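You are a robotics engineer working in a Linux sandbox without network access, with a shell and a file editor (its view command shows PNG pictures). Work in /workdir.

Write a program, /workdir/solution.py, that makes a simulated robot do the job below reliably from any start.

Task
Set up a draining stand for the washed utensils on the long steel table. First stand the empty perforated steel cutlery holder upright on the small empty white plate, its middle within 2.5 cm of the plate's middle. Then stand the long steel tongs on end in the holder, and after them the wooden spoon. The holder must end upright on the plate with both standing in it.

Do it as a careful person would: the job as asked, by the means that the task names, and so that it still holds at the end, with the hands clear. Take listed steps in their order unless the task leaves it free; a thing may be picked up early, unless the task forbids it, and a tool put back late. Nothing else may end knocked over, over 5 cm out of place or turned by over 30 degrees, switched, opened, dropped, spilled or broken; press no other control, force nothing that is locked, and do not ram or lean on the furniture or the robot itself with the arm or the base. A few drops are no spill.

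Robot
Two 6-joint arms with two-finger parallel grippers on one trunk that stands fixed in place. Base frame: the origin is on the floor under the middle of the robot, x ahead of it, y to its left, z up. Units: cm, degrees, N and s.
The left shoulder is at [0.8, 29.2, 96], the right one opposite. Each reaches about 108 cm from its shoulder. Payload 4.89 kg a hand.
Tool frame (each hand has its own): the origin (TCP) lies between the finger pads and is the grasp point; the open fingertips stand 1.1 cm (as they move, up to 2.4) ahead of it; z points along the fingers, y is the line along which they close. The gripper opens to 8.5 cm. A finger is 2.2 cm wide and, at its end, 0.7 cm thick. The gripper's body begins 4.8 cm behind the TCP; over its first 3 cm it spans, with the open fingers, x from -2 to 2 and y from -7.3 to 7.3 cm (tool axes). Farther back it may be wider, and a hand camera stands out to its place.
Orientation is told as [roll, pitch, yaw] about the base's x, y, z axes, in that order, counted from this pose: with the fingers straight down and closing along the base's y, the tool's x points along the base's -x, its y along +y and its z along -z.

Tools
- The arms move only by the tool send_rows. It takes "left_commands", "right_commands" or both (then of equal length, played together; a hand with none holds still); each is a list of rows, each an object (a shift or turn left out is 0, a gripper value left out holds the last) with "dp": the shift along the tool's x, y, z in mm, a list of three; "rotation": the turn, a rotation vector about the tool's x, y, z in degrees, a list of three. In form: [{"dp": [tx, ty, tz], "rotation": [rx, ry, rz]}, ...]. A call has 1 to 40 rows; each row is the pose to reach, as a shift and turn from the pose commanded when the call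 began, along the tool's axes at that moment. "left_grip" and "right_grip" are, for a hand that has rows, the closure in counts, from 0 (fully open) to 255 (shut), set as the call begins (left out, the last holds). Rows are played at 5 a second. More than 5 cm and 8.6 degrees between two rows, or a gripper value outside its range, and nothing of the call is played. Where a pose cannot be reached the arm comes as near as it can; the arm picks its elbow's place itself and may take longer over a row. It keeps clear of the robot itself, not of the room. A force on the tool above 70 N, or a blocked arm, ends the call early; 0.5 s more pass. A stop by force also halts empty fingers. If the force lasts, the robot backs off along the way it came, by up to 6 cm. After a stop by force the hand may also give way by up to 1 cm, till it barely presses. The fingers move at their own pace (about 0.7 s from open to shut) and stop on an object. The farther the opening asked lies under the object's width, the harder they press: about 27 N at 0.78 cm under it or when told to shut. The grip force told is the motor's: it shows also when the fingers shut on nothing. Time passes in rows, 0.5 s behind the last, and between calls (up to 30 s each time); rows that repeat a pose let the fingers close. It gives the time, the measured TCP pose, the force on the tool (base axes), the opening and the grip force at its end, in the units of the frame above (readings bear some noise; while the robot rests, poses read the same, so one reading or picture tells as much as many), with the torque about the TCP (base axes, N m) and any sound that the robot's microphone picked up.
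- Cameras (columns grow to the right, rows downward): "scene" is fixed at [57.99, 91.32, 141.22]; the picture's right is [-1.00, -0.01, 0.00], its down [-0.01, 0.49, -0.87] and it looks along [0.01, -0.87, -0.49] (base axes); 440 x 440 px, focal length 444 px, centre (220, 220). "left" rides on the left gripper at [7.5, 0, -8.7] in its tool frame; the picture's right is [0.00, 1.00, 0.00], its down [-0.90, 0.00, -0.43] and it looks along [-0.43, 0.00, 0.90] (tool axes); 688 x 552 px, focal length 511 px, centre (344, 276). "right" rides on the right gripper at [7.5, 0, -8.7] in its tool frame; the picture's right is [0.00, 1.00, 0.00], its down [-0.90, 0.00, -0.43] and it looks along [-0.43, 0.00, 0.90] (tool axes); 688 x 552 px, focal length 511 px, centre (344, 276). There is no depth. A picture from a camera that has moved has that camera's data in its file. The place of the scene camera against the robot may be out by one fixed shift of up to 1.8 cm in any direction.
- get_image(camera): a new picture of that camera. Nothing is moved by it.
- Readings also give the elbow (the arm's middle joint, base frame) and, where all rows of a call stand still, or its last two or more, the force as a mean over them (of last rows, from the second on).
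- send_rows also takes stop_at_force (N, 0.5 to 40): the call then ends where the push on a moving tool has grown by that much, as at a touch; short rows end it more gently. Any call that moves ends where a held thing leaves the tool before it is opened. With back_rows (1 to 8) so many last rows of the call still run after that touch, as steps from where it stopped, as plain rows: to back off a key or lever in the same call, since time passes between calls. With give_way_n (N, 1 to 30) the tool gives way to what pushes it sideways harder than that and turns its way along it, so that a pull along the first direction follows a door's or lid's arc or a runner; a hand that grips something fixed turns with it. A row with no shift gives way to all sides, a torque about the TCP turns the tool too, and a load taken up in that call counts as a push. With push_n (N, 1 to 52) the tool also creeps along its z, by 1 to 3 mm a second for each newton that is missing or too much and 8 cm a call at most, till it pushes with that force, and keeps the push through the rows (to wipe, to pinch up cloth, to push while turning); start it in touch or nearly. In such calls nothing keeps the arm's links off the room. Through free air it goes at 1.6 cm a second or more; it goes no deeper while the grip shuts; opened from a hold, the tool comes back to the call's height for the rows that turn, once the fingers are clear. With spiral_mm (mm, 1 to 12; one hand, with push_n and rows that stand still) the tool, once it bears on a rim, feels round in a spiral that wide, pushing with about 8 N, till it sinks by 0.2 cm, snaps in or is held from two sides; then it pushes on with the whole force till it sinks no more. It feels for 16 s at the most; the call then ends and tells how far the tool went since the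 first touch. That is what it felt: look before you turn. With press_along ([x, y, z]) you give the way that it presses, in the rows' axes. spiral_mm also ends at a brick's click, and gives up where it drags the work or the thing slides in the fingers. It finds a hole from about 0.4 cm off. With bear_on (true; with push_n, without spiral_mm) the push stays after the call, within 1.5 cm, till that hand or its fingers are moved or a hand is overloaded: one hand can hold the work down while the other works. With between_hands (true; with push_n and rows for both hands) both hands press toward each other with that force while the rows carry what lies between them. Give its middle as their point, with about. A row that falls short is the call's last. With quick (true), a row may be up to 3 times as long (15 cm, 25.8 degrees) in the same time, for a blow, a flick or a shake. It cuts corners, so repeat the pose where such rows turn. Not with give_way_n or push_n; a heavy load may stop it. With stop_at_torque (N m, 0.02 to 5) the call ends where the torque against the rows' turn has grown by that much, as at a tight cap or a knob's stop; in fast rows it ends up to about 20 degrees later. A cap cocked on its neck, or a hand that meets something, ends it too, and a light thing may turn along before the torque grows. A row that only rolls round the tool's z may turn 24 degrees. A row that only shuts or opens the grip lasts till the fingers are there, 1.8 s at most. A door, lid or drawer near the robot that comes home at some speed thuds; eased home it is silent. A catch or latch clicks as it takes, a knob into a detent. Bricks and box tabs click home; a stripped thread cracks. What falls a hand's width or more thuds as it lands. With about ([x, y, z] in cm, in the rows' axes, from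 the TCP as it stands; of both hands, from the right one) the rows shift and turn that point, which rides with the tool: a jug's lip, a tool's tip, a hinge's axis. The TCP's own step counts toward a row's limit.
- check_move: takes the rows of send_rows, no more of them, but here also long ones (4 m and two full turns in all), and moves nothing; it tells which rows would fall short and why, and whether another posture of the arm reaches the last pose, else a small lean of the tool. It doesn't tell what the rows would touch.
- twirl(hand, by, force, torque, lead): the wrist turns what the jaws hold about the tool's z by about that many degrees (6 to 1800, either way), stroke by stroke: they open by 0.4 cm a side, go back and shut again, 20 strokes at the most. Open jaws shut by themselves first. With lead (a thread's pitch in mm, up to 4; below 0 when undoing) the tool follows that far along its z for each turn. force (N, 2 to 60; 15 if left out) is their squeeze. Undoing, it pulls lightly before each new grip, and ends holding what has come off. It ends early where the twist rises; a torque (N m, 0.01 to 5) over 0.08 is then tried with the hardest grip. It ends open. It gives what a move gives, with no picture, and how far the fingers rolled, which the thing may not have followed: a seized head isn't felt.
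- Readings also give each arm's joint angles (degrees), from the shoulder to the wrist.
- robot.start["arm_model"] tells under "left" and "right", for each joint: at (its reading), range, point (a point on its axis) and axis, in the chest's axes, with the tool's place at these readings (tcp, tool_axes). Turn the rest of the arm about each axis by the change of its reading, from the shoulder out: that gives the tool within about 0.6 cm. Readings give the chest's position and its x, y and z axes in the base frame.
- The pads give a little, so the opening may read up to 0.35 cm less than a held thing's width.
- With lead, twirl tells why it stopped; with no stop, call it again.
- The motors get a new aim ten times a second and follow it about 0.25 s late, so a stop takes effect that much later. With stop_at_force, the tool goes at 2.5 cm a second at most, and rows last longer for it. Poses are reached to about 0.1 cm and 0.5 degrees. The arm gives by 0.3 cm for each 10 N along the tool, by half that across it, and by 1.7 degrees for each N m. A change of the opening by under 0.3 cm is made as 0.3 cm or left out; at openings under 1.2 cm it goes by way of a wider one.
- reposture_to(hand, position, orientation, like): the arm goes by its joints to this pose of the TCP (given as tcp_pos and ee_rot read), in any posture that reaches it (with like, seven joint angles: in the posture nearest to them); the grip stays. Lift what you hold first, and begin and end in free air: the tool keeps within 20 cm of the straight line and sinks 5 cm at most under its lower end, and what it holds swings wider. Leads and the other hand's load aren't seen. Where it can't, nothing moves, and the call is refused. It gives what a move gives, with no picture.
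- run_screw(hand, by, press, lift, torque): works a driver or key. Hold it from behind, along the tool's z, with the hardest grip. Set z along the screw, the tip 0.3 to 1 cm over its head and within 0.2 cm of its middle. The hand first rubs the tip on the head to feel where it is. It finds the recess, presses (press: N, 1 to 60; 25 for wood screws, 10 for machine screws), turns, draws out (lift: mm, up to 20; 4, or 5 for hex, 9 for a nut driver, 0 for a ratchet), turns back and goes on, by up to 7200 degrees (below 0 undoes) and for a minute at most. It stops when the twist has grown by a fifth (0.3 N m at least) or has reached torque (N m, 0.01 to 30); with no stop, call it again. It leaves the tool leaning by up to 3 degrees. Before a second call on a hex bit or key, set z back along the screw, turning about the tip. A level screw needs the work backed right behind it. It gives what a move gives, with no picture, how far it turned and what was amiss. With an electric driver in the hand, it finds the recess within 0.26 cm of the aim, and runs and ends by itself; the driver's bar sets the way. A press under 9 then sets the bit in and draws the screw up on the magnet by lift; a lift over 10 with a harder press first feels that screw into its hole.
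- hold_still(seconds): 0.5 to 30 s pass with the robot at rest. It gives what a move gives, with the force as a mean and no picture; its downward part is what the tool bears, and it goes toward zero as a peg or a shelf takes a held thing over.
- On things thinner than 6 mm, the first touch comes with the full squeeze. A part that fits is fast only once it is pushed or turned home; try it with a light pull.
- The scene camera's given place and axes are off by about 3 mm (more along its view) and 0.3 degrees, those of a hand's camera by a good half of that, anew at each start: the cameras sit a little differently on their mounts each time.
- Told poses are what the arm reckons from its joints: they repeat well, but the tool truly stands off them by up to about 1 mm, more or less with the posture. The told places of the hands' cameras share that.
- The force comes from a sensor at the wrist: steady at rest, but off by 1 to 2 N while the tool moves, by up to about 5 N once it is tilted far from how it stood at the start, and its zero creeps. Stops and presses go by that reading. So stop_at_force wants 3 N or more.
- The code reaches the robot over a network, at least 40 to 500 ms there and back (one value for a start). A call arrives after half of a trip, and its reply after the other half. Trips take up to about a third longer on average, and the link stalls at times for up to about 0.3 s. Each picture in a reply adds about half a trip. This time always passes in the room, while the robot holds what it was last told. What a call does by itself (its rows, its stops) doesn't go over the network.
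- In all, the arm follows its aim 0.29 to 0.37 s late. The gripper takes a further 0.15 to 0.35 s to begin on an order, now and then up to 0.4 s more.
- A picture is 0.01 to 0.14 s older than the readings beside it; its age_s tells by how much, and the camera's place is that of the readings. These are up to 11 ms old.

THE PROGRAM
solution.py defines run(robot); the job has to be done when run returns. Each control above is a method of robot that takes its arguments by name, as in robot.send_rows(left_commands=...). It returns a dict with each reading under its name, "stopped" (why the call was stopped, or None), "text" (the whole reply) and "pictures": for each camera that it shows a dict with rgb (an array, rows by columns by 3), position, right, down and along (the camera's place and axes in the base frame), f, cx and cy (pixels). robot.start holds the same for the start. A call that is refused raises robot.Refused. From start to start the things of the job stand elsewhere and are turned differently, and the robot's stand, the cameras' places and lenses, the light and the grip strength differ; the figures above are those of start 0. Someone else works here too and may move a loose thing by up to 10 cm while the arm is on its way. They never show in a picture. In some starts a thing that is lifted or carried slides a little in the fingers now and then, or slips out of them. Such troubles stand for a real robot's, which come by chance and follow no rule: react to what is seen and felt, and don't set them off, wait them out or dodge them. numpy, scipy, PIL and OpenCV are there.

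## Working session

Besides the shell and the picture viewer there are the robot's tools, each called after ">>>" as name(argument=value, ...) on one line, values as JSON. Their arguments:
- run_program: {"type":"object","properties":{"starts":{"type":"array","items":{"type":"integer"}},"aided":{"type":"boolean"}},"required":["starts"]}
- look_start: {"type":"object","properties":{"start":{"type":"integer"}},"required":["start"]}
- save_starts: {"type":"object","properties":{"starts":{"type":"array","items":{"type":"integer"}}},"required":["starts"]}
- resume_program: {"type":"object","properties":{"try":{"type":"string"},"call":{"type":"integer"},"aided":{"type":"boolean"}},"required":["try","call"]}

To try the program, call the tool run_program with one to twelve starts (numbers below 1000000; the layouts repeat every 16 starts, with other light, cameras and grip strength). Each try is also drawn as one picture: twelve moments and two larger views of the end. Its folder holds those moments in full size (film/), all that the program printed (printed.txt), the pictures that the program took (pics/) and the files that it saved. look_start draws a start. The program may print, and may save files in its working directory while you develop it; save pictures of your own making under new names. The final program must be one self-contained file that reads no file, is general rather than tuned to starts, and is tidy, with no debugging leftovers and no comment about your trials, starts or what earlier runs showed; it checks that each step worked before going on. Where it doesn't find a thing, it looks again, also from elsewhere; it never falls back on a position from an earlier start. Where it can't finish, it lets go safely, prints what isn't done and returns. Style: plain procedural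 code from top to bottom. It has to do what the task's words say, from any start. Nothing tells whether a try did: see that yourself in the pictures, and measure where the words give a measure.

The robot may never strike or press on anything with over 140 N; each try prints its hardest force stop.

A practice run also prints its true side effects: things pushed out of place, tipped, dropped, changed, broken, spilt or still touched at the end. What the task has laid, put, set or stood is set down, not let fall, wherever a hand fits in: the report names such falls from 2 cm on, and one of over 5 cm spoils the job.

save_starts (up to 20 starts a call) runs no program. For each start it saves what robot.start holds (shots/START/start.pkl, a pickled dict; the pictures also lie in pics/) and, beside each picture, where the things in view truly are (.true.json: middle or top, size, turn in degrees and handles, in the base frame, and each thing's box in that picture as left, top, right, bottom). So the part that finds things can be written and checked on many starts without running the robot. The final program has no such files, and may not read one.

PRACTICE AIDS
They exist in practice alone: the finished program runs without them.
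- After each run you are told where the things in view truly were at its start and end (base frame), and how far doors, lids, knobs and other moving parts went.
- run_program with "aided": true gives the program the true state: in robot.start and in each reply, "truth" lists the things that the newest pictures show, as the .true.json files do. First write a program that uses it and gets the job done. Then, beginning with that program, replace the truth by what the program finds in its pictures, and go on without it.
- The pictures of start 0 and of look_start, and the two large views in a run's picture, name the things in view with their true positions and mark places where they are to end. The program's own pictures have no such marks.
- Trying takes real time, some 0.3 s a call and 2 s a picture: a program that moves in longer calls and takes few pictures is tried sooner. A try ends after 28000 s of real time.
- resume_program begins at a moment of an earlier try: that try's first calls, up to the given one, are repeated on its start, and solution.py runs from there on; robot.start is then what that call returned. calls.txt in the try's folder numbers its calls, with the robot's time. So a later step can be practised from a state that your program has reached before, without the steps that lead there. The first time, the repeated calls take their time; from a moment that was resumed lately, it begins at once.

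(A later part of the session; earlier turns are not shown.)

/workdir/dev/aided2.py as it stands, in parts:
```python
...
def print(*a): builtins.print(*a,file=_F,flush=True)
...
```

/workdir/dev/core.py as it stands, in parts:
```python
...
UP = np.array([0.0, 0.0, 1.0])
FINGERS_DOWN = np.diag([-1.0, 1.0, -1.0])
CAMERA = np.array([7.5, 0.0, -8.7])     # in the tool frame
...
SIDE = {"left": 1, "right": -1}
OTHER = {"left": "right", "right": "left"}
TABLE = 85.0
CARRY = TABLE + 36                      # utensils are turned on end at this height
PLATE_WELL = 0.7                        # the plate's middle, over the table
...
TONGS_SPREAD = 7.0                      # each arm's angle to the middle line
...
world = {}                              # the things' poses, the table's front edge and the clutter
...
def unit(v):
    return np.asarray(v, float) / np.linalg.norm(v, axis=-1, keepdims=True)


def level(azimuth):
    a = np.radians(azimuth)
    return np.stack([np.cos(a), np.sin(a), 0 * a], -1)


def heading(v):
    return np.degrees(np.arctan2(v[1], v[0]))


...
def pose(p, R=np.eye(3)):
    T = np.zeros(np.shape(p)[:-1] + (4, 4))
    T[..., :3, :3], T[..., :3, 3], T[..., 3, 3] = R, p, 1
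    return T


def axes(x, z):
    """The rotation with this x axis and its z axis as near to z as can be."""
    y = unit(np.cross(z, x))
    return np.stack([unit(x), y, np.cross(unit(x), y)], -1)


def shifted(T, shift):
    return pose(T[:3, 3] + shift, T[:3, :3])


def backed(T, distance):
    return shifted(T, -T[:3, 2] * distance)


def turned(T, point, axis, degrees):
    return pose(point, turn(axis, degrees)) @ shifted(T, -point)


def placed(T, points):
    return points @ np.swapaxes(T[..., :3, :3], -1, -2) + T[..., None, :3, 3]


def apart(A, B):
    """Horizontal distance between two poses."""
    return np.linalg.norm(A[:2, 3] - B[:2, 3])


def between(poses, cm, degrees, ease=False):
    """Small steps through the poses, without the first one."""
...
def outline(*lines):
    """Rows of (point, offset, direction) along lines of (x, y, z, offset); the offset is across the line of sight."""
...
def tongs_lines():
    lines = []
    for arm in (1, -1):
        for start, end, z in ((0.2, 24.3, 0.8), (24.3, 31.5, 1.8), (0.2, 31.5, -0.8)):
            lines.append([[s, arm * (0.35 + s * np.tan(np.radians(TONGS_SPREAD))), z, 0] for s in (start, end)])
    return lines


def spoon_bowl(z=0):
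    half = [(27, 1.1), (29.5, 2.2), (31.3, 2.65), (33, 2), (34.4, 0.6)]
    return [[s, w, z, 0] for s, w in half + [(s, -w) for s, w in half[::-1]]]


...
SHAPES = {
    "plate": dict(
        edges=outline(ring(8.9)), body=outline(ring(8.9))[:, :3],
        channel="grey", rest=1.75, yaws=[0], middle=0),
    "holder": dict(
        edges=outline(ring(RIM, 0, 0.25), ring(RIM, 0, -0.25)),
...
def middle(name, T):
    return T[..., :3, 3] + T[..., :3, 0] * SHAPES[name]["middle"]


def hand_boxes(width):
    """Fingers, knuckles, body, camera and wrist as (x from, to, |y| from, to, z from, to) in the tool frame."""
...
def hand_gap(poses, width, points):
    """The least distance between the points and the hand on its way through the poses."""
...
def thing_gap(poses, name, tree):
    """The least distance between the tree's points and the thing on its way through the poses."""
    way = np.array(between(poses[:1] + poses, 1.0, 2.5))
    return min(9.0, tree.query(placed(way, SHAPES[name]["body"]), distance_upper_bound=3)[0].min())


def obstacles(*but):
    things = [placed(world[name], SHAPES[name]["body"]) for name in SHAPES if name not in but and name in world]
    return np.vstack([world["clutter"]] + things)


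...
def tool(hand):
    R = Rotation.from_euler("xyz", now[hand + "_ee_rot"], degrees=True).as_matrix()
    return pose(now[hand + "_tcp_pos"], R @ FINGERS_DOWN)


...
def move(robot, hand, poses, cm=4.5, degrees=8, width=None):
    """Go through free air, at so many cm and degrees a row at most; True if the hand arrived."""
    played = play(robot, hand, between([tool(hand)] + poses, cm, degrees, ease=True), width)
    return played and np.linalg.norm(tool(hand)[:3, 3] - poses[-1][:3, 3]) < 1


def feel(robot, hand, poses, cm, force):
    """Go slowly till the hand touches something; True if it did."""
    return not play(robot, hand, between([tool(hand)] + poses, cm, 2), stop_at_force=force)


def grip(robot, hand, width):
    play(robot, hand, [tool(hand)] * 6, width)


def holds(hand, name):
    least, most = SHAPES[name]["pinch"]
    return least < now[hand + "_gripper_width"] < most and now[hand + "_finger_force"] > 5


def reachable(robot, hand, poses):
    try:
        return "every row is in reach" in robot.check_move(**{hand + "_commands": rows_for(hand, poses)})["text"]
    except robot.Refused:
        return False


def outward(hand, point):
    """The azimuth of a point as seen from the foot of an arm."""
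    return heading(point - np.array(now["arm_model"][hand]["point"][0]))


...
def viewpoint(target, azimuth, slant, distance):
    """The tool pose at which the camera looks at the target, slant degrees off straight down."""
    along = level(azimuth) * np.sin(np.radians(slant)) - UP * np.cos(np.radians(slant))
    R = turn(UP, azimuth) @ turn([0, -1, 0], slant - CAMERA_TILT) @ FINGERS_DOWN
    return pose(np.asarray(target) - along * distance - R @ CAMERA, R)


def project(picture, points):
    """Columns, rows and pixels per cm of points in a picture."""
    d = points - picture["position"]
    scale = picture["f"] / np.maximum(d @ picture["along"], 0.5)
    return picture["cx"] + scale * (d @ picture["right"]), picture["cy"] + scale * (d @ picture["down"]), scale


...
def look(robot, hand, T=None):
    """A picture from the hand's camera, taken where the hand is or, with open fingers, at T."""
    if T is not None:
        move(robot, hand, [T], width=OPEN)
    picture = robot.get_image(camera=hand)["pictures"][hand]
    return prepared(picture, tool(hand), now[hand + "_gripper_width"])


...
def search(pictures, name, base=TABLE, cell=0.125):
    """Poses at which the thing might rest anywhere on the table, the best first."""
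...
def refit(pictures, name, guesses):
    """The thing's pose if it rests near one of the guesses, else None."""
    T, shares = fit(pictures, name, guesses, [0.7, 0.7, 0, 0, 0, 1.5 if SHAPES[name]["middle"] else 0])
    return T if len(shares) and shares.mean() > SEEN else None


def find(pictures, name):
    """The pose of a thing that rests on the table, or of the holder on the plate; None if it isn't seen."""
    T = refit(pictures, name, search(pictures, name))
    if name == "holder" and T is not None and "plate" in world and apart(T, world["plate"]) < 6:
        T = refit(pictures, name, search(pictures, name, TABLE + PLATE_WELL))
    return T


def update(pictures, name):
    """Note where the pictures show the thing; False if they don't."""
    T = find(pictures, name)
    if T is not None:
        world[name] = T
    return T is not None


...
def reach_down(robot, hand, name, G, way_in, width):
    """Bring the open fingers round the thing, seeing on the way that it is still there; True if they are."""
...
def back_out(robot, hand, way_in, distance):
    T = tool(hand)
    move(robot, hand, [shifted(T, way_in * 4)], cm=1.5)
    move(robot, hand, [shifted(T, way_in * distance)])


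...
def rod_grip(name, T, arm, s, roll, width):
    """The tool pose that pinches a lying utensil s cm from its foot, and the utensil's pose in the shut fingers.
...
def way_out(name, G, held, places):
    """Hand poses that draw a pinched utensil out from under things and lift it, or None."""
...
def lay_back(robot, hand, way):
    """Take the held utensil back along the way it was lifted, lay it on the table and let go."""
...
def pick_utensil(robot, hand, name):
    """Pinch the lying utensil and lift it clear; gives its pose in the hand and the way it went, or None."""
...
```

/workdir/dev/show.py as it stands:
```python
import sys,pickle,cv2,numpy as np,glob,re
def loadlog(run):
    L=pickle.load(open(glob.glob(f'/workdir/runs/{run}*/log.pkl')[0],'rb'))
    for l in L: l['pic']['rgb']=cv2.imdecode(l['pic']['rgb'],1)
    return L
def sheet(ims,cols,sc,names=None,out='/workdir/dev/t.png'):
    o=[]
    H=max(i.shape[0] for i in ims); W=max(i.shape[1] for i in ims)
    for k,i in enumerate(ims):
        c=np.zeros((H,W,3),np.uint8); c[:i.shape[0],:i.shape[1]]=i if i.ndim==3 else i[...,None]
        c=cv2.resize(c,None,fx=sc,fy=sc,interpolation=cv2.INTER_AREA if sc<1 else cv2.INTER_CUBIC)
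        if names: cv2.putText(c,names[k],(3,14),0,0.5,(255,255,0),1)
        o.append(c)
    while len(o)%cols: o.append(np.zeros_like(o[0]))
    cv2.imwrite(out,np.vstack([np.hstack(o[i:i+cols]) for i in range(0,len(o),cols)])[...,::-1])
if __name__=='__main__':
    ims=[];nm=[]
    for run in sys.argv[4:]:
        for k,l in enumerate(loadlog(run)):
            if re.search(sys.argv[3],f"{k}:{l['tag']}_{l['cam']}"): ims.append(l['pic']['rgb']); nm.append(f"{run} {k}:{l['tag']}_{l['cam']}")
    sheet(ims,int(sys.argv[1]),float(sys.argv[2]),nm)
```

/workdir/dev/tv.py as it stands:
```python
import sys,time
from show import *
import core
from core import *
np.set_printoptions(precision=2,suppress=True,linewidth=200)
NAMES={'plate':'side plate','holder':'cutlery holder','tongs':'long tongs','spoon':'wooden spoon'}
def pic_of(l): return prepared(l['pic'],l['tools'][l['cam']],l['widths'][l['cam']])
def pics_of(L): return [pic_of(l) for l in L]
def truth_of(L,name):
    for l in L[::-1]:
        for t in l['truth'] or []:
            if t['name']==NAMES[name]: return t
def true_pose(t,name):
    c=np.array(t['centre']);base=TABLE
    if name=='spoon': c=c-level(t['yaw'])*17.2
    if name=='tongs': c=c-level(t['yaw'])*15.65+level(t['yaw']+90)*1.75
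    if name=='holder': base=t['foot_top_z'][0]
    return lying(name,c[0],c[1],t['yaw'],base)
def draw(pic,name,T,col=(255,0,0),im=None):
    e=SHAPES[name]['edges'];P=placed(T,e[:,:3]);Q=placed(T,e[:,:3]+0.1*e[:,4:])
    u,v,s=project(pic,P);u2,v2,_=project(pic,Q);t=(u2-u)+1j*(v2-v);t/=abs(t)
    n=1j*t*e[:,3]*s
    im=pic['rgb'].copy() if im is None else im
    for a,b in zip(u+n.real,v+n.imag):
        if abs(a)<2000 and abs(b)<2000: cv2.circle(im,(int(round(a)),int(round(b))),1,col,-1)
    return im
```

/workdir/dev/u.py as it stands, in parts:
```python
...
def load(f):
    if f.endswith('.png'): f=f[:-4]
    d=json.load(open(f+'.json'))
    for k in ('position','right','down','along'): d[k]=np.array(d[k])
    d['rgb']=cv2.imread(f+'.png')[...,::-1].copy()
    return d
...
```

>>> resume_program(try="012_start32", call=92)

```text
start 32: the program ran to its end; ended at 147 s after 4 calls; force stops 0; side effects: heap tool was pushed out of place; heap paddle was pushed out of place; long tongs is still touched; picture: runs/014_start32/film.png
truly, at the start (base frame, cm): cutlery holder middle [82.0, 16.2, 91.8], turned 72.0 degrees; side plate middle [75.6, -5.1, 85.9], turned 14.0 degrees; long tongs middle [69.4, -42.7, 86.3], turned -77.0 degrees; wooden spoon middle [71.0, 30.8, 85.8], turned -90.0 degrees
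truly, at the end (base frame, cm): cutlery holder middle [75.2, -5.0, 92.5], turned 47.0 degrees; side plate middle [75.6, -5.1, 85.9], turned 14.0 degrees; long tongs middle [68.1, -39.1, 88.2], turned -83.0 degrees; wooden spoon middle [71.0, 30.8, 85.8], turned -90.0 degrees; tongs arm middle [72.7, -40.9, 88.0], turned to -0.0 degrees (shut 0.0, open 14.0); griddle turner middle [76.0, -45.3, 96.5], turned -67.0 degrees; serving spoon middle [83.4, -40.7, 100.0], turned 119.0 degrees; tall steel pot middle [89.1, -39.9, 95.0], turned -90.0 degrees; serving spoon middle [85.0, -37.2, 99.3], turned 136.0 degrees; table spoon middle [77.8, -62.5, 93.5], turned -88.0 degrees; serving spoon middle [85.8, -43.4, 99.7], turned 92.0 degrees; marker pen middle [68.6, -66.8, 85.9], turned -156.0 degrees; table spoon middle [86.5, -56.4, 98.3], turned -96.0 degrees; serving spoon middle [88.5, -45.8, 100.0], turned -63.0 degrees; table fork middle [79.4, -66.4, 96.3], turned 97.0 degrees; table spoon middle [77.4, -65.8, 94.1], turned -84.0 degrees
truly, parts that move: tongs arm turns from 0 (shut) to 14 (open) degrees: -0 at the start, -0 to -0 on the way, -0 at the end
[67.63, -44.01, 90.9]
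```

```bash
cd /workdir/dev; python3 - <<'E'
from show import *
ims=[cv2.imread(f'/workdir/runs/{r}_start32/d{k}.png')[...,::-1] for r in('013','014') for k in(0,1)]
sheet(ims,2,1.0)
E
```

```text
(no output)
```

View /workdir/dev/t.png

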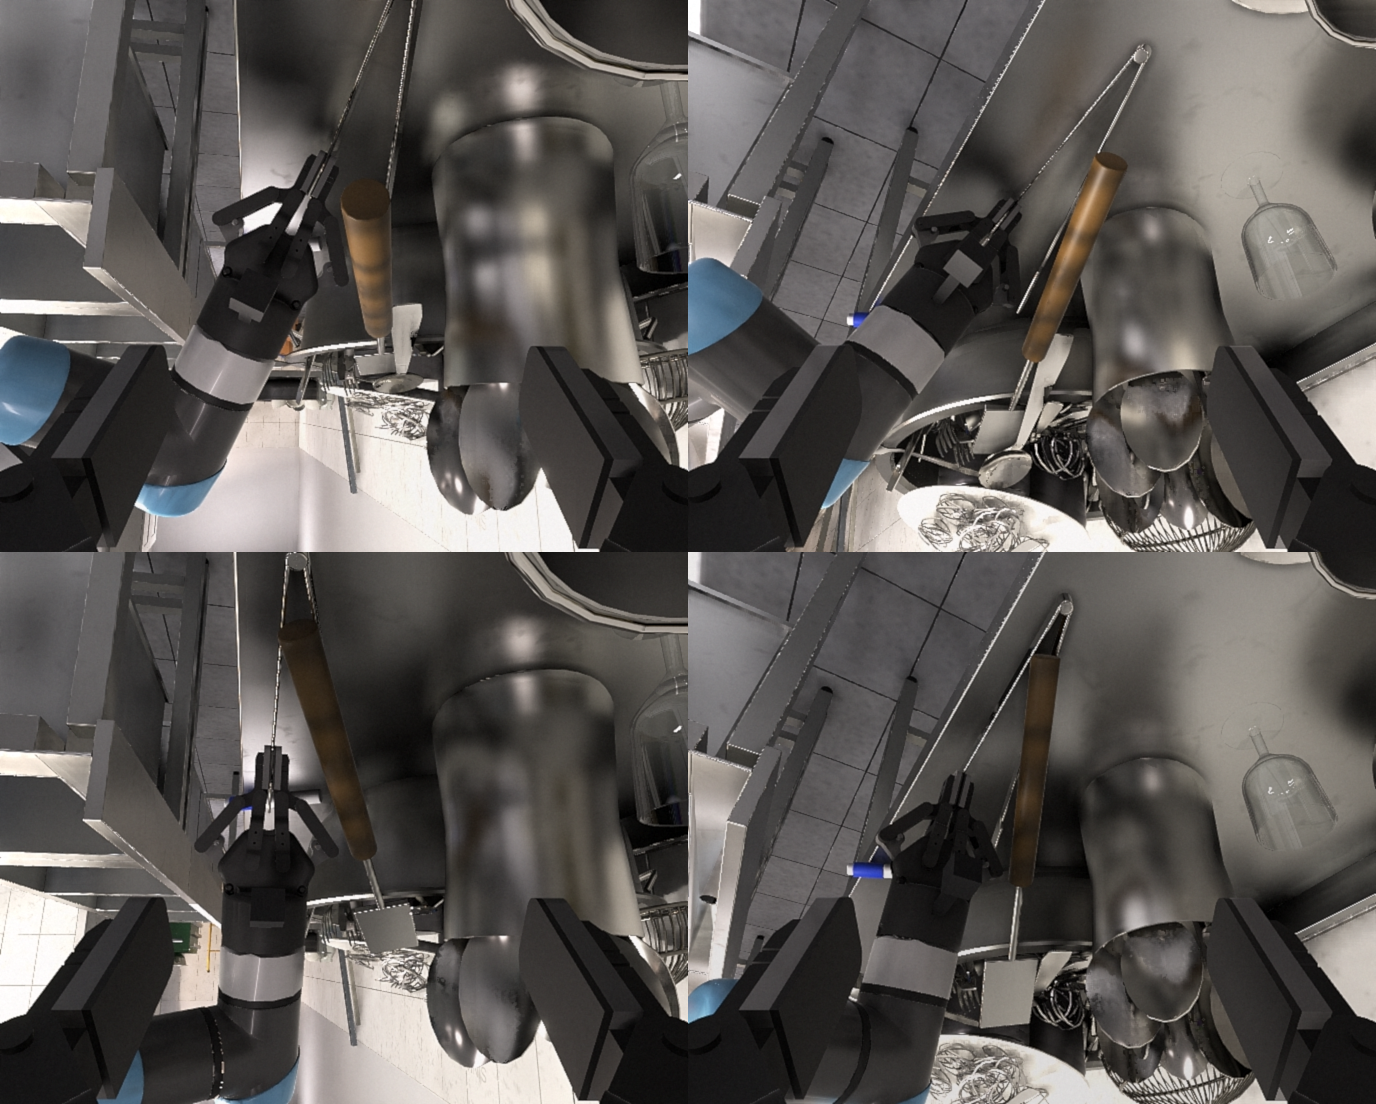

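```bash
cd /workdir/dev; ls ../runs/013_start32/pics; cat > t6.py <<'E'
from tv import *
import pickle,glob,json
W=pickle.load(open(glob.glob(f'../runs/012*/world.pkl')[0],'rb'))
def TT(p,e): return pose(p,Rotation.from_euler('xyz',e,degrees=True).as_matrix()@FINGERS_DOWN)
ims=[]
for r,T in (('013',TT([71.1,-40.94,88.22],[25.2,18.4,-84.2])),('014',TT([67.63,-44.01,90.9],[0.1,20.2,-90.1]))):
    V=viewpoint([73,-38,97],-80,75,38)
    pic=dict(position=placed(V,CAMERA[None])[0],right=V[:3,1],down=V[:3,:3]@[-0.903,0,-0.429],along=V[:3,:3]@[-0.429,0,0.903])
    l=loadlog('012')[0]; L=[l for l in loadlog('012') if l['cam']=='left'][0]['pic']; pic.update(f=L['f'],cx=L['cx'],cy=L['cy'])
    im=cv2.resize(cv2.imread(f'../runs/{r}_start32/d0.png')[...,::-1],None,fx=2,fy=2,interpolation=cv2.INTER_CUBIC).copy()
    for box,side in itertools.product(hand_boxes(0.25),(1,-1)):
        c=np.array(list(itertools.product(box[:2],side*box[2:4],box[4:])))
        px=np.stack(project(pic,placed(T,c))[:2],-1)*2
        cv2.polylines(im,[cv2.convexHull(px.astype(np.int32))],True,(0,255,0),1)
    P=W['clutter'];P=P[(P[:,0]<80)&(P[:,1]>-48)&(P[:,1]<-20)]
    if r=='013':
        for u,v,_ in zip(*project(pic,P)): cv2.circle(im,(int(u*2),int(v*2)),1,(255,0,255),-1)
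    ims.append(im[200:1000,250:930])
sheet(ims,2,1)
E
python3 t6.py; cp t.png t2.png; cat > t7.py <<'E'
from tv import *
L=loadlog(sys.argv[1]);ims=[];nm=[]
for k,l in enumerate(L):
    if l['tag']=='put_in': ims.append(l['pic']['rgb']);nm.append(str(k))
sheet(ims,3,0.66,nm)
E
python3 t7.py 012
```

```text
113_left.json
113_left.png
115_left.json
115_left.png
```

View /workdir/dev/t2.png

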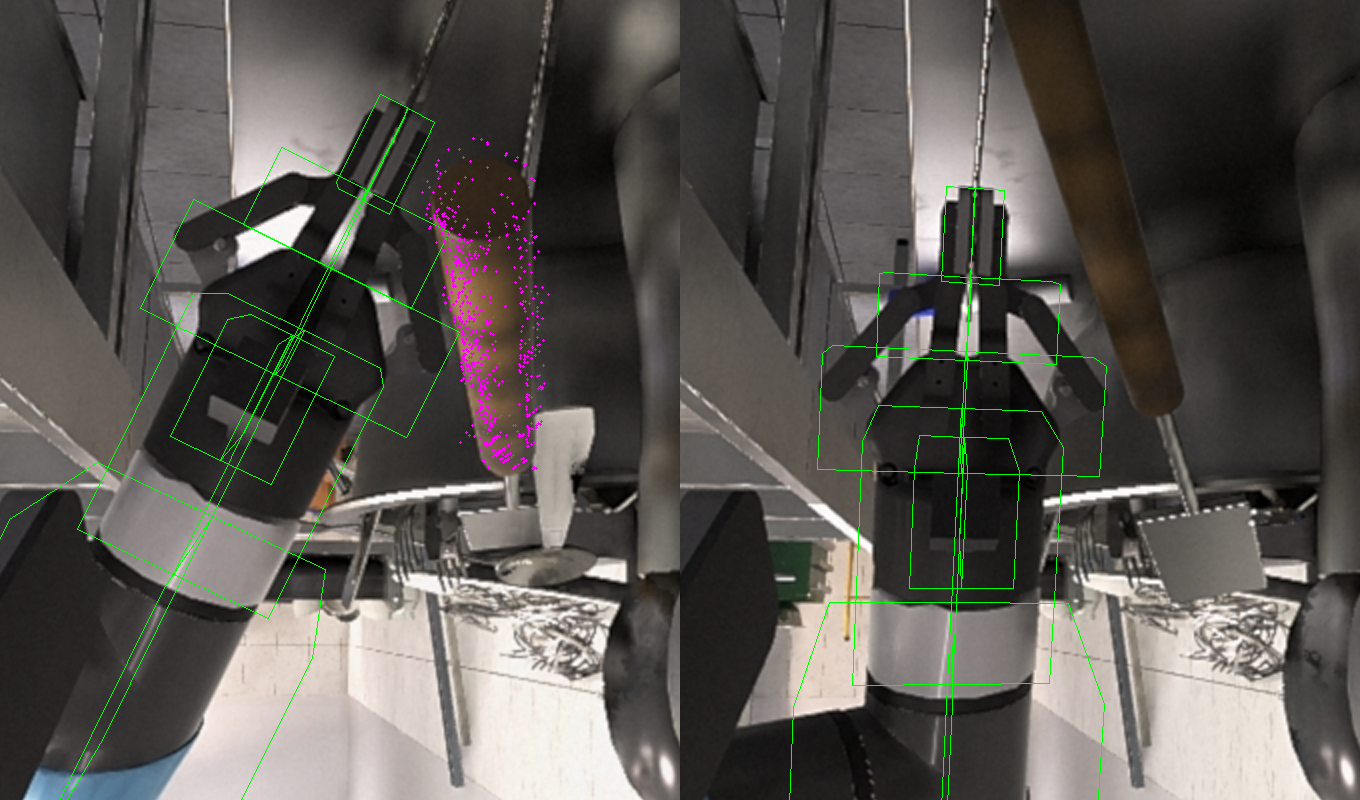

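View /workdir/dev/t.png

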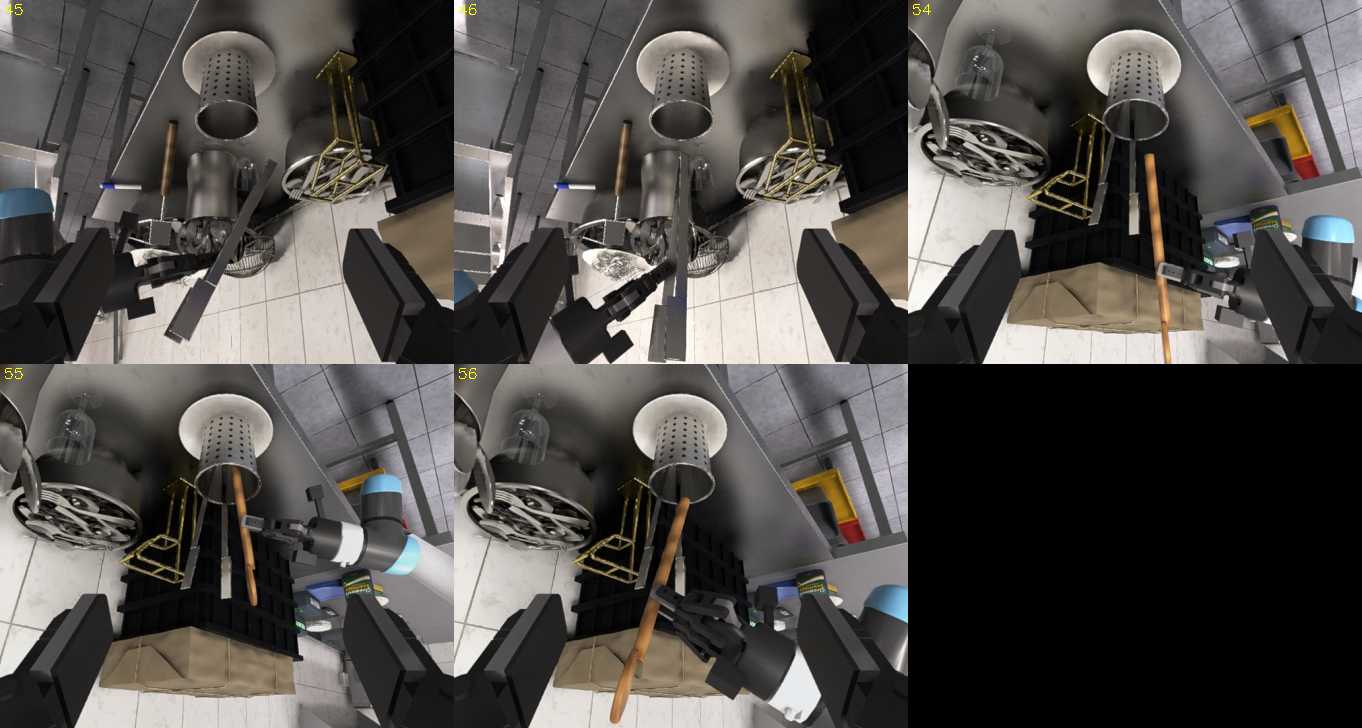

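```bash
cd /workdir/dev; cp core.py core_v2.py; cat > ed.py <<'E'
class Ed:
    def __init__(s,f='core.py'): s.f=f; s.s=open(f).read()
    def rep(s,a,b):
        assert s.s.count(a)==1,(s.s.count(a),a)
        s.s=s.s.replace(a,b)
    def cut(s,a,b,new):
        i=s.s.index(a); j=s.s.index(b,i) if b else len(s.s)
        s.s=s.s[:i]+new+s.s[j:]
    def save(s): open(s.f,'w').write(s.s)
E
python3 - <<'E'
from ed import Ed
e=Ed()
e.rep('min(7.3, 5.8 + 0.35 * width)','min(7.4, 6.35 + 0.25 * width)')
e.cut('def tongs_lines','def spoon_bowl','''def tongs_side(arm):
    """The contour of one arm of the tongs: a strip that ends in a paddle."""
    corners = [(0, -0.8), (0, 0.8), (24.3, 0.8), (24.3, 1.8), (31.6, 1.8), (31.6, -0.8), (0, -0.8)]
    return [[s, arm * (0.35 + s * np.tan(np.radians(TONGS_SPREAD))), z, 0] for s, z in corners]


def foot_lines(radius):
    return [[[0, *(k * radius * level(a))[:2], 0] for k in (1, -1)] for a in range(0, 180, 30)]


''')
e.rep('edges=outline(*tongs_lines()), body=outline(*tongs_lines())[:, :3],','edges=outline(tongs_side(1), tongs_side(-1), *foot_lines(0.6)), body=outline(tongs_side(1), tongs_side(-1))[:, :3],')
e.rep('[[0, -0.8, 0, 0], [0, 0.8, 0, 0]], spoon_bowl()),','spoon_bowl(), *foot_lines(0.6)),')
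e.rep('base + shape["rest"] + edges[0, 2])','base + shape["rest"] + np.median(edges[:, 2]))')
e.cut('def find(','def update','''def find(pictures, name):
    """The pose of a thing that rests on the table, or of the holder on the plate; None if it isn't seen."""
    if name == "holder" and "plate" in world:
        guesses = search(pictures, name, TABLE + PLATE_WELL)
        if apart(guesses[0], world["plate"]) < 6:
            return refit(pictures, name, guesses)
    return refit(pictures, name, search(pictures, name))


''')
e.rep('''    world["clutter"] = points[~own & (points[:, 2] > TABLE + 1.2) & (points[:, 0] > world["edge"] - 3)]
''','''    tops = points[~own & (points[:, 2] > TABLE + 1.2) & (points[:, 0] > world["edge"] - 15)]
    world["clutter"] = np.vstack([tops, tops - UP * 1.5])
''')
e.cut('def way_out','def lay_back','''def way_out(name, G, held, places, margin):
    """Hand poses that draw a pinched utensil out from under things and lift it, or None."""
    points = obstacles(name)
    points = points[np.linalg.norm(points[:, :2] - G[:2, 3], axis=1) < 38]
    tree = cKDTree(beyond(name, points))
    for place in places:
        L = place @ np.linalg.inv(held)
        way = [shifted(G, UP * 1.2), L, shifted(L, UP * (CARRY - L[2, 3]))]
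        if thing_gap([P @ held for P in way], name, tree) > margin / 2 and hand_gap(way, 1, points) > margin:
            return way
    return None


def plan_pick(robot, hand, name, margin):
    """A grip on the lying utensil and a way out for it that keep the hand so far from all else, or None."""
    T, points, places = world[name], obstacles(name), lifting_places(name)
    best, width, arms = (18.5, 2.4, (1, -1)) if name == "tongs" else (19.5, 3.6, (0,))
    options = []
    for arm, s, roll in itertools.product(arms, (0, 1.5, -1.5, 3), (0, 5, -5, 10, -10, 15, -15)):
        G, point, along = rod_grip(name, T, arm, best + s, roll, width)
        gap = hand_gap([backed(G, 30), G], width, points)
        if gap > margin:
            cost = 0.5 * abs(s) + 0.15 * abs(roll) + 0.1 * point[0] - 1.5 * min(gap, 2.5)
            held = np.linalg.inv(shifted(G, UP * 0.15)) @ turned(T, point, along, roll)
            options.append((cost, len(options), G, held))
    for _, _, G, held in sorted(options)[:12]:
        way = way_out(name, G, held, places, margin)
        if way and reachable(robot, hand, [backed(G, 30), G] + way):
            return G, width, held, way
    return None


def plan_drag(robot, hand, name):
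    """Where the fingers hook behind the utensil's near side, and where they draw it to, along the table's edge."""
    T, points = world[name], obstacles(name)
    splay = -TONGS_SPREAD * np.sign(T[0, 1]) if name == "tongs" else 0
    along = level(heading(T[:3, 0]) + splay)
    back = np.cross(UP, along) * np.sign(T[0, 1])
    tree = cKDTree(beyond(name, points))
    for slant, share, dy in itertools.product((35, 45), (1, 0.7), (0, 2, -2)):
        point = T[:3, 3] + along * 17.5 - back * (0.35 if splay else -0.7)
        R = axes(-back - UP * np.tan(np.radians(slant)), -UP)
        corner = point + back * (0.7 + 1.4 * np.tan(np.radians(slant))) - UP * 0.75
        G = pose(corner - R @ [1.1, 0, 1.8], R)
        shift = np.array([world["edge"] + 3 - point[0], dy, 0]) * share
        draw = pose(shift) @ turned(np.eye(4), point, UP, -heading(back) * share)
        end = draw @ shifted(G, -back * 0.7)
        if (shift[0] < -1 and back[0] > 0.7 and thing_gap([T, draw @ T], name, tree) > 0.3
                and hand_gap([backed(G, 25), G, end, backed(end, 25)], 6, points) > 1.3
                and reachable(robot, hand, [backed(G, 25), G, end])):
            return G, end
    return None


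def drag(robot, hand, name, G, end):
    """Draw a lying utensil out from under things with the tips of the open fingers."""
    move(robot, hand, [backed(G, 25)], width=6)
    if reach_down(robot, hand, name, G, -G[:3, 2], G[:3, 0]):
        feel(robot, hand, [shifted(end, UP * (tool(hand)[2, 3] - end[2, 3]))], 0.4, 5)
        move(robot, hand, [shifted(tool(hand), -tool(hand)[:3, 0] * 0.5)])
    back_out(robot, hand, -tool(hand)[:3, 2], 25)


''')
e.rep('''def lifting_places''','''def beyond(name, points):
    """The points without those that the lying utensil all but touches."""
    return points[cKDTree(placed(world[name], SHAPES[name]["body"])).query(points)[0] > 1.2]


def lifting_places''')
e.cut('def pick_utensil','    if not holds(hand, name):','''def pick_utensil(robot, hand, name):
    """Pinch the lying utensil and lift it clear; gives its pose in the hand and the way it went, or None."""
    plan = plan_pick(robot, hand, name, 1.4)
    if plan is None:
        hook = plan_drag(robot, hand, name)
        if hook:
            drag(robot, hand, name, *hook)
            return None
    plan = plan or plan_pick(robot, hand, name, 0.9) or plan_pick(robot, hand, name, 0.4)
    if plan is None:
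        return None
    G, opening, held, way = plan
    move(robot, hand, [backed(G, 30)], width=opening)
    if reach_down(robot, hand, name, G, -G[:3, 2], G[:3, 1]):
        grip(robot, hand, 0)
''')
e.rep('''    if only_shift and holds(hand, name):
        lay_back(robot, hand, [way[1]] * 3)
        return None
''','')
e.cut('def reach_down','def back_out','''def reach_down(robot, hand, name, G, way_in, across):
    """Bring the open fingers to the thing, seeing on the way that it is still there; True if they are at it."""
    across = unit(across * [1, 1, 0])
    for distance in (15, 5, 0):
        if distance:
            arrived = move(robot, hand, [shifted(G, way_in * distance)], cm=3)
        elif name == "holder":
            arrived = not feel(robot, hand, [G], 0.4, 4)
        else:
            arrived = not feel(robot, hand, [shifted(G, way_in)], 0.4, 5)
            arrived = arrived and feel(robot, hand, [shifted(G, UP * 0.4), shifted(G, -UP * 0.7)], 0.08, 4)
            arrived = arrived and tool(hand)[2, 3] < G[2, 3] + 0.45
            move(robot, hand, [shifted(tool(hand), UP * 0.2)])
        T = refit([look(robot, hand)], name, world[name])
        if not arrived or T is None:
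            return False
        offset = middle(name, T) - middle(name, world[name])
        if abs(offset @ across) > 0.8 or (distance == 15 and np.linalg.norm(offset) > 1.5):
            return False
        if distance:
            G, world[name] = [shifted(P, across * (offset @ across)) for P in (G, world[name])]
    return True


''')
e.rep('reach_down(robot, hand, "holder", G, UP, 4.5)','reach_down(robot, hand, "holder", G, UP, G[:3, 1])')
e.rep('''    return viewpoint(rim + UP * 12, outward(OTHER[hand], rim) - 90 * SIDE[hand], 62, 54)''','''    return viewpoint(rim + UP * 17, outward(hand, rim) + 80 * SIDE[hand], 70, 57)''') if 0 else None
e.save()
E
grep -n "def side_view" -A5 core.py
cat > t8.py <<'E'
from tv import *
import pickle,glob
W=pickle.load(open(glob.glob(f'../runs/012*/world.pkl')[0],'rb'))
L=loadlog('012');world.update(L[28]['world']);world['clutter']=np.vstack([W['clutter'],W['clutter']-UP*1.5])
T0=true_pose(truth_of(L[:10],'tongs'),'tongs')
core.reachable=lambda *a:True
for dx,dy,yaw in [(0,0,0),(0.4,0,0),(-1.7,3,-6),(3.4,6.7,-8),(0,8,0),(0,8,-12),(2,6,10),(2,9,5),(5,7,-10),(6,8,0),(4,4,-12),(1,5,-5),(-2,8,-6),(-2,-4,-10)]:
    world['tongs']=shifted(turned(T0,middle('tongs',T0),UP,yaw),[dx,dy,0]);t=time.time()
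    p=plan_pick(None,'right','tongs',1.4);s=''
    if p: s=f"G {p[0][:3,3]} roll {np.degrees(np.arcsin(p[0][2,1])):.0f} gap {hand_gap([backed(p[0],30),p[0]]+p[3],2.4,obstacles('tongs')):.1f} L {p[3][1][:3,3]} com {middle('tongs',p[3][1]@p[2])[0]-world['edge']:.1f}"
    else:
        d=plan_drag(None,'right','tongs')
        if d:
            s=f"drag {d[0][:3,3]} z {d[0][:3,2]} gap {hand_gap([backed(d[0],25),d[0]],6,obstacles('tongs')):.1f} -> {d[1][:3,3]}"
            world['tongs']=d[1]@np.linalg.inv(shifted(d[0],-unit(d[0][:3,2]*[1,1,0])*0.7))@world['tongs'];p=plan_pick(None,'right','tongs',1.4)
            s+=f" then {p and p[0][:3,3]} roll {p and round(np.degrees(np.arcsin(p[0][2,1])))}"
        else: s='none; 0.9: %s'%bool(plan_pick(None,'right','tongs',0.9))
    print(dx,dy,yaw,s,'%.1fs'%(time.time()-t))
E
python3 t8.py
```

```text
767:def side_view(hand):
768-    """Where the free hand watches from, square to the hand that works."""
769-    rim = world["holder"][:3, 3]
770-    return viewpoint(rim + UP * 12, outward(OTHER[hand], rim) - 90 * SIDE[hand], 62, 54)
771-
772-
0 0 0 G [ 68.89 -46.35  87.92] roll 10 gap 1.6 L [ 66.36 -43.    90.65] com 4.0 1.5s
0.4 0 0 G [ 69.07 -46.43  88.03] roll 15 gap 1.2 L [ 66.88 -43.14  90.81] com 4.4 1.4s
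-1.7 3 -6 G [ 67.06 -43.03  87.79] roll 5 gap 1.1 L [ 66.65 -41.94  90.49] com 4.3 1.3s
3.4 6.7 -8 none; 0.9: False 3.1s
0 8 0 drag [ 70.61 -36.34  87.16] z [ 0.57  0.06 -0.82] gap 2.2 -> [ 68.6  -36.5   87.16] then [ 67.15 -38.38  88.03] roll 15 2.6s
0 8 -12 G [ 67.73 -40.8   88.03] roll 15 gap 1.7 L [ 67.48 -45.14  90.81] com 5.0 1.2s
2 6 10 drag [ 72.88 -38.42  87.1 ] z [ 0.68  0.19 -0.71] gap 2.7 -> [ 68.66 -38.86  87.1 ] then [ 67.38 -40.69  87.92] roll 10 3.0s
2 9 5 drag [ 72.77 -35.38  87.1 ] z [ 0.69  0.13 -0.71] gap 1.9 -> [ 68.66 -35.69  87.1 ] then [ 67.38 -40.51  87.92] roll 10 2.6s
5 7 -10 none; 0.9: False 3.3s
6 8 0 none; 0.9: False 3.5s
4 4 -12 none; 0.9: False 3.2s
1 5 -5 G [ 69.44 -44.19  88.03] roll 15 gap 1.2 L [ 67.58 -45.18  90.81] com 5.0 1.4s
-2 8 -6 G [ 66.34 -38.14  88.03] roll 15 gap 1.3 L [ 66.87 -43.06  90.81] com 4.5 1.2s
-2 -4 -10 G [ 66.57 -49.84  87.79] roll 5 gap 1.2 L [ 66.85 -42.94  90.49] com 4.5 1.1s
```

```bash
cd /workdir/dev; wc -l core.py core_v2.py core_v1.py; grep -n "^def " core.py | awk -F'[ (]' '{print $2}' | sort | uniq -d; cat > t9.py <<'E'
from tv import *
import pickle,glob
W=pickle.load(open(glob.glob(f'../runs/012*/world.pkl')[0],'rb'))
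L=loadlog('012');world.update(L[28]['world']);world['clutter']=np.vstack([W['clutter'],W['clutter']-UP*1.5])
T0=true_pose(truth_of(L[:10],'tongs'),'tongs')
core.reachable=lambda *a:True
def near(poses,width,points):
    best=(9,)
    for T in between(poses[:1]+poses,1,5):
        b=hand_boxes(width);p=(points-T[:3,3])@T[:3,:3];q=p.copy();q[:,1]=abs(q[:,1]);q=q[:,None]
        d=np.linalg.norm(np.maximum(np.maximum(b[:,0::2]-q,q-b[:,1::2]),0),axis=-1)
        i,j=np.unravel_index(d.argmin(),d.shape)
        if d[i,j]<best[0]: best=(round(d[i,j],2),'box',j,points[i],p[i],T[:3,3])
    return best
world['tongs']=T0;P=obstacles('tongs');P=P[(P[:,1]<-10)&(P[:,0]<88)]
for roll in (0,5,10,15):
    G,_,_=rod_grip('tongs',T0,-1,18.5,roll,2.4);print(roll,*near([backed(G,30),G],2.4,P))
hg=core.hand_gap
def h(poses,w,p):
    print('  hand',*near(poses,w,P)); return hg(poses,w,p)
tg=core.thing_gap
def t(*a):
    r=tg(*a);print('  thing %.2f'%r);return r
core.hand_gap=h;core.thing_gap=t
for dx,dy,yaw in [(3.4,6.7,-8),(6,8,0)]:
    world['tongs']=shifted(turned(T0,middle('tongs',T0),UP,yaw),[dx,dy,0]);print(dx,dy,yaw);plan_drag(None,'right','tongs')
E
python3 t9.py
```

```text
   901 core.py
   861 core_v2.py
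   867 core_v1.py
  2629 total
0 0.61 box 2 [ 77.22 -49.71 100.37] [ 0.29  7.56 -5.45] [ 69.53 -48.92  95.15]
5 1.44 box 2 [ 76.29 -45.82  97.81] [ 2.91  8.07 -5.03] [ 68.9  -47.62  91.41]
10 2.18 box 2 [ 76.29 -45.82  97.81] [ 2.66  9.03 -8.03] [ 68.89 -46.35  87.92]
15 2.99 box 2 [ 76.29 -45.82  97.81] [ 2.38  9.92 -7.08] [ 68.67 -46.43  88.03]
3.4 6.7 -8
  thing 9.00
  hand 0.0 box 3 [ 73.12 -34.47  97.05] [-4.99  3.03 -8.58] [ 73.85 -37.53  87.16]
  thing 9.00
  hand 0.0 box 3 [ 73.12 -34.47  97.05] [-4.99  3.03 -8.58] [ 73.85 -37.53  87.16]
  thing 9.00
  hand 0.0 box 3 [ 73.12 -34.47  97.05] [-4.99  3.03 -8.58] [ 73.85 -37.53  87.16]
  thing 9.00
  hand 0.0 box 3 [ 73.12 -34.47  97.05] [-4.99  3.03 -8.58] [ 73.85 -37.53  87.16]
  thing 9.00
  hand 0.0 box 3 [ 73.12 -34.47  97.05] [-4.99  3.03 -8.58] [ 73.85 -37.53  87.16]
  thing 9.00
  hand 0.0 box 3 [ 73.12 -34.47  97.05] [-4.99  3.03 -8.58] [ 73.85 -37.53  87.16]
  thing 9.00
  hand 0.53 box 3 [ 72.73 -33.35  97.07] [-6.11  4.14 -7.98] [ 73.9  -37.53  87.1 ]
  thing 9.00
  hand 0.53 box 3 [ 72.73 -33.35  97.07] [-6.11  4.14 -7.98] [ 73.9  -37.53  87.1 ]
  thing 9.00
  hand 0.53 box 3 [ 72.73 -33.35  97.07] [-6.11  4.14 -7.98] [ 73.9  -37.53  87.1 ]
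  thing 9.00
  hand 0.53 box 3 [ 72.73 -33.35  97.07] [-6.11  4.14 -7.98] [ 73.9  -37.53  87.1 ]
  thing 9.00
  hand 0.53 box 3 [ 72.73 -33.35  97.07] [-6.11  4.14 -7.98] [ 73.9  -37.53  87.1 ]
  thing 9.00
  hand 0.53 box 3 [ 72.73 -33.35  97.07] [-6.11  4.14 -7.98] [ 73.9  -37.53  87.1 ]
6 8 0
  thing 1.25
  hand 0.0 box 1 [ 72.03 -31.28  95.78] [-1.65  5.51 -1.68] [ 72.22 -36.8   93.46]
  thing 1.25
  hand 0.0 box 1 [ 72.03 -31.28  95.78] [-1.65  5.51 -1.68] [ 72.22 -36.8   93.46]
  thing 1.25
  hand 0.0 box 1 [ 72.03 -31.28  95.78] [-1.65  5.51 -1.68] [ 72.22 -36.8   93.46]
  thing 1.25
  hand 0.0 box 1 [ 72.03 -31.28  95.78] [-1.65  5.51 -1.68] [ 72.22 -36.8   93.46]
  thing 1.25
  hand 0.0 box 1 [ 72.03 -31.28  95.78] [-1.65  5.51 -1.68] [ 72.22 -36.8   93.46]
  thing 1.25
  hand 0.0 box 1 [ 72.03 -31.28  95.78] [-1.65  5.51 -1.68] [ 72.22 -36.8   93.46]
  thing 1.25
  hand 0.0 box 3 [ 72.73 -33.35  97.07] [-4.5   3.38 -8.63] [ 75.99 -36.4   87.78]
  thing 1.25
  hand 0.0 box 3 [ 72.73 -33.35  97.07] [-4.5   3.38 -8.63] [ 75.99 -36.4   87.78]
  thing 1.25
  hand 0.0 box 3 [ 72.73 -33.35  97.07] [-4.5   3.38 -8.63] [ 75.99 -36.4   87.78]
  thing 1.25
  hand 0.0 box 3 [ 72.73 -33.35  97.07] [-4.5   3.38 -8.63] [ 75.99 -36.4   87.78]
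  thing 1.25
  hand 0.0 box 3 [ 72.73 -33.35  97.07] [-4.5   3.38 -8.63] [ 75.99 -36.4   87.78]
  thing 1.25
  hand 0.0 box 3 [ 72.73 -33.35  97.07] [-4.5   3.38 -8.63] [ 75.99 -36.4   87.78]
```

```bash
cd /workdir/dev; cat > t6.py <<'E'
from tv import *
L=loadlog('012');ims=[]
for k in (45,46,55,56,54):
    l=L[k];pic=l['pic'];h=OTHER[l['cam']];T=l['tools'][h];Z=4
    im=cv2.resize((255*(pic['rgb']/255)**0.6).astype(np.uint8),None,fx=Z,fy=Z,interpolation=cv2.INTER_CUBIC).copy()
    for box,side in itertools.product(hand_boxes(l['widths'][h]),(1,-1)):
        c=np.array(list(itertools.product(box[:2],side*box[2:4],box[4:])))
        px=(np.stack(project(pic,placed(T,c))[:2],-1)+.5)*Z
        cv2.polylines(im,[cv2.convexHull(px.astype(np.int32))],True,(0,255,0),1)
    u,v,_=project(pic,placed(T,np.array([[0,0,-9.]])));u,v=int(u[0]*Z),int(v[0]*Z)
    im=np.pad(im,((400,400),(400,400),(0,0)));ims.append(im[v+400-300:v+400+300,u+400-340:u+400+340])
    print(k,(pic['position']-T[:3,3])@T[:3,:3])
sheet(ims[:4],2,1)
E
python3 t6.py
```

```text
45 [-4.81 50.52 -8.16]
46 [  2.82  49.3  -12.99]
55 [-10.11 -60.71   6.76]
56 [-20.45 -36.24  -9.63]
54 [  1.04 -56.07   6.65]
```

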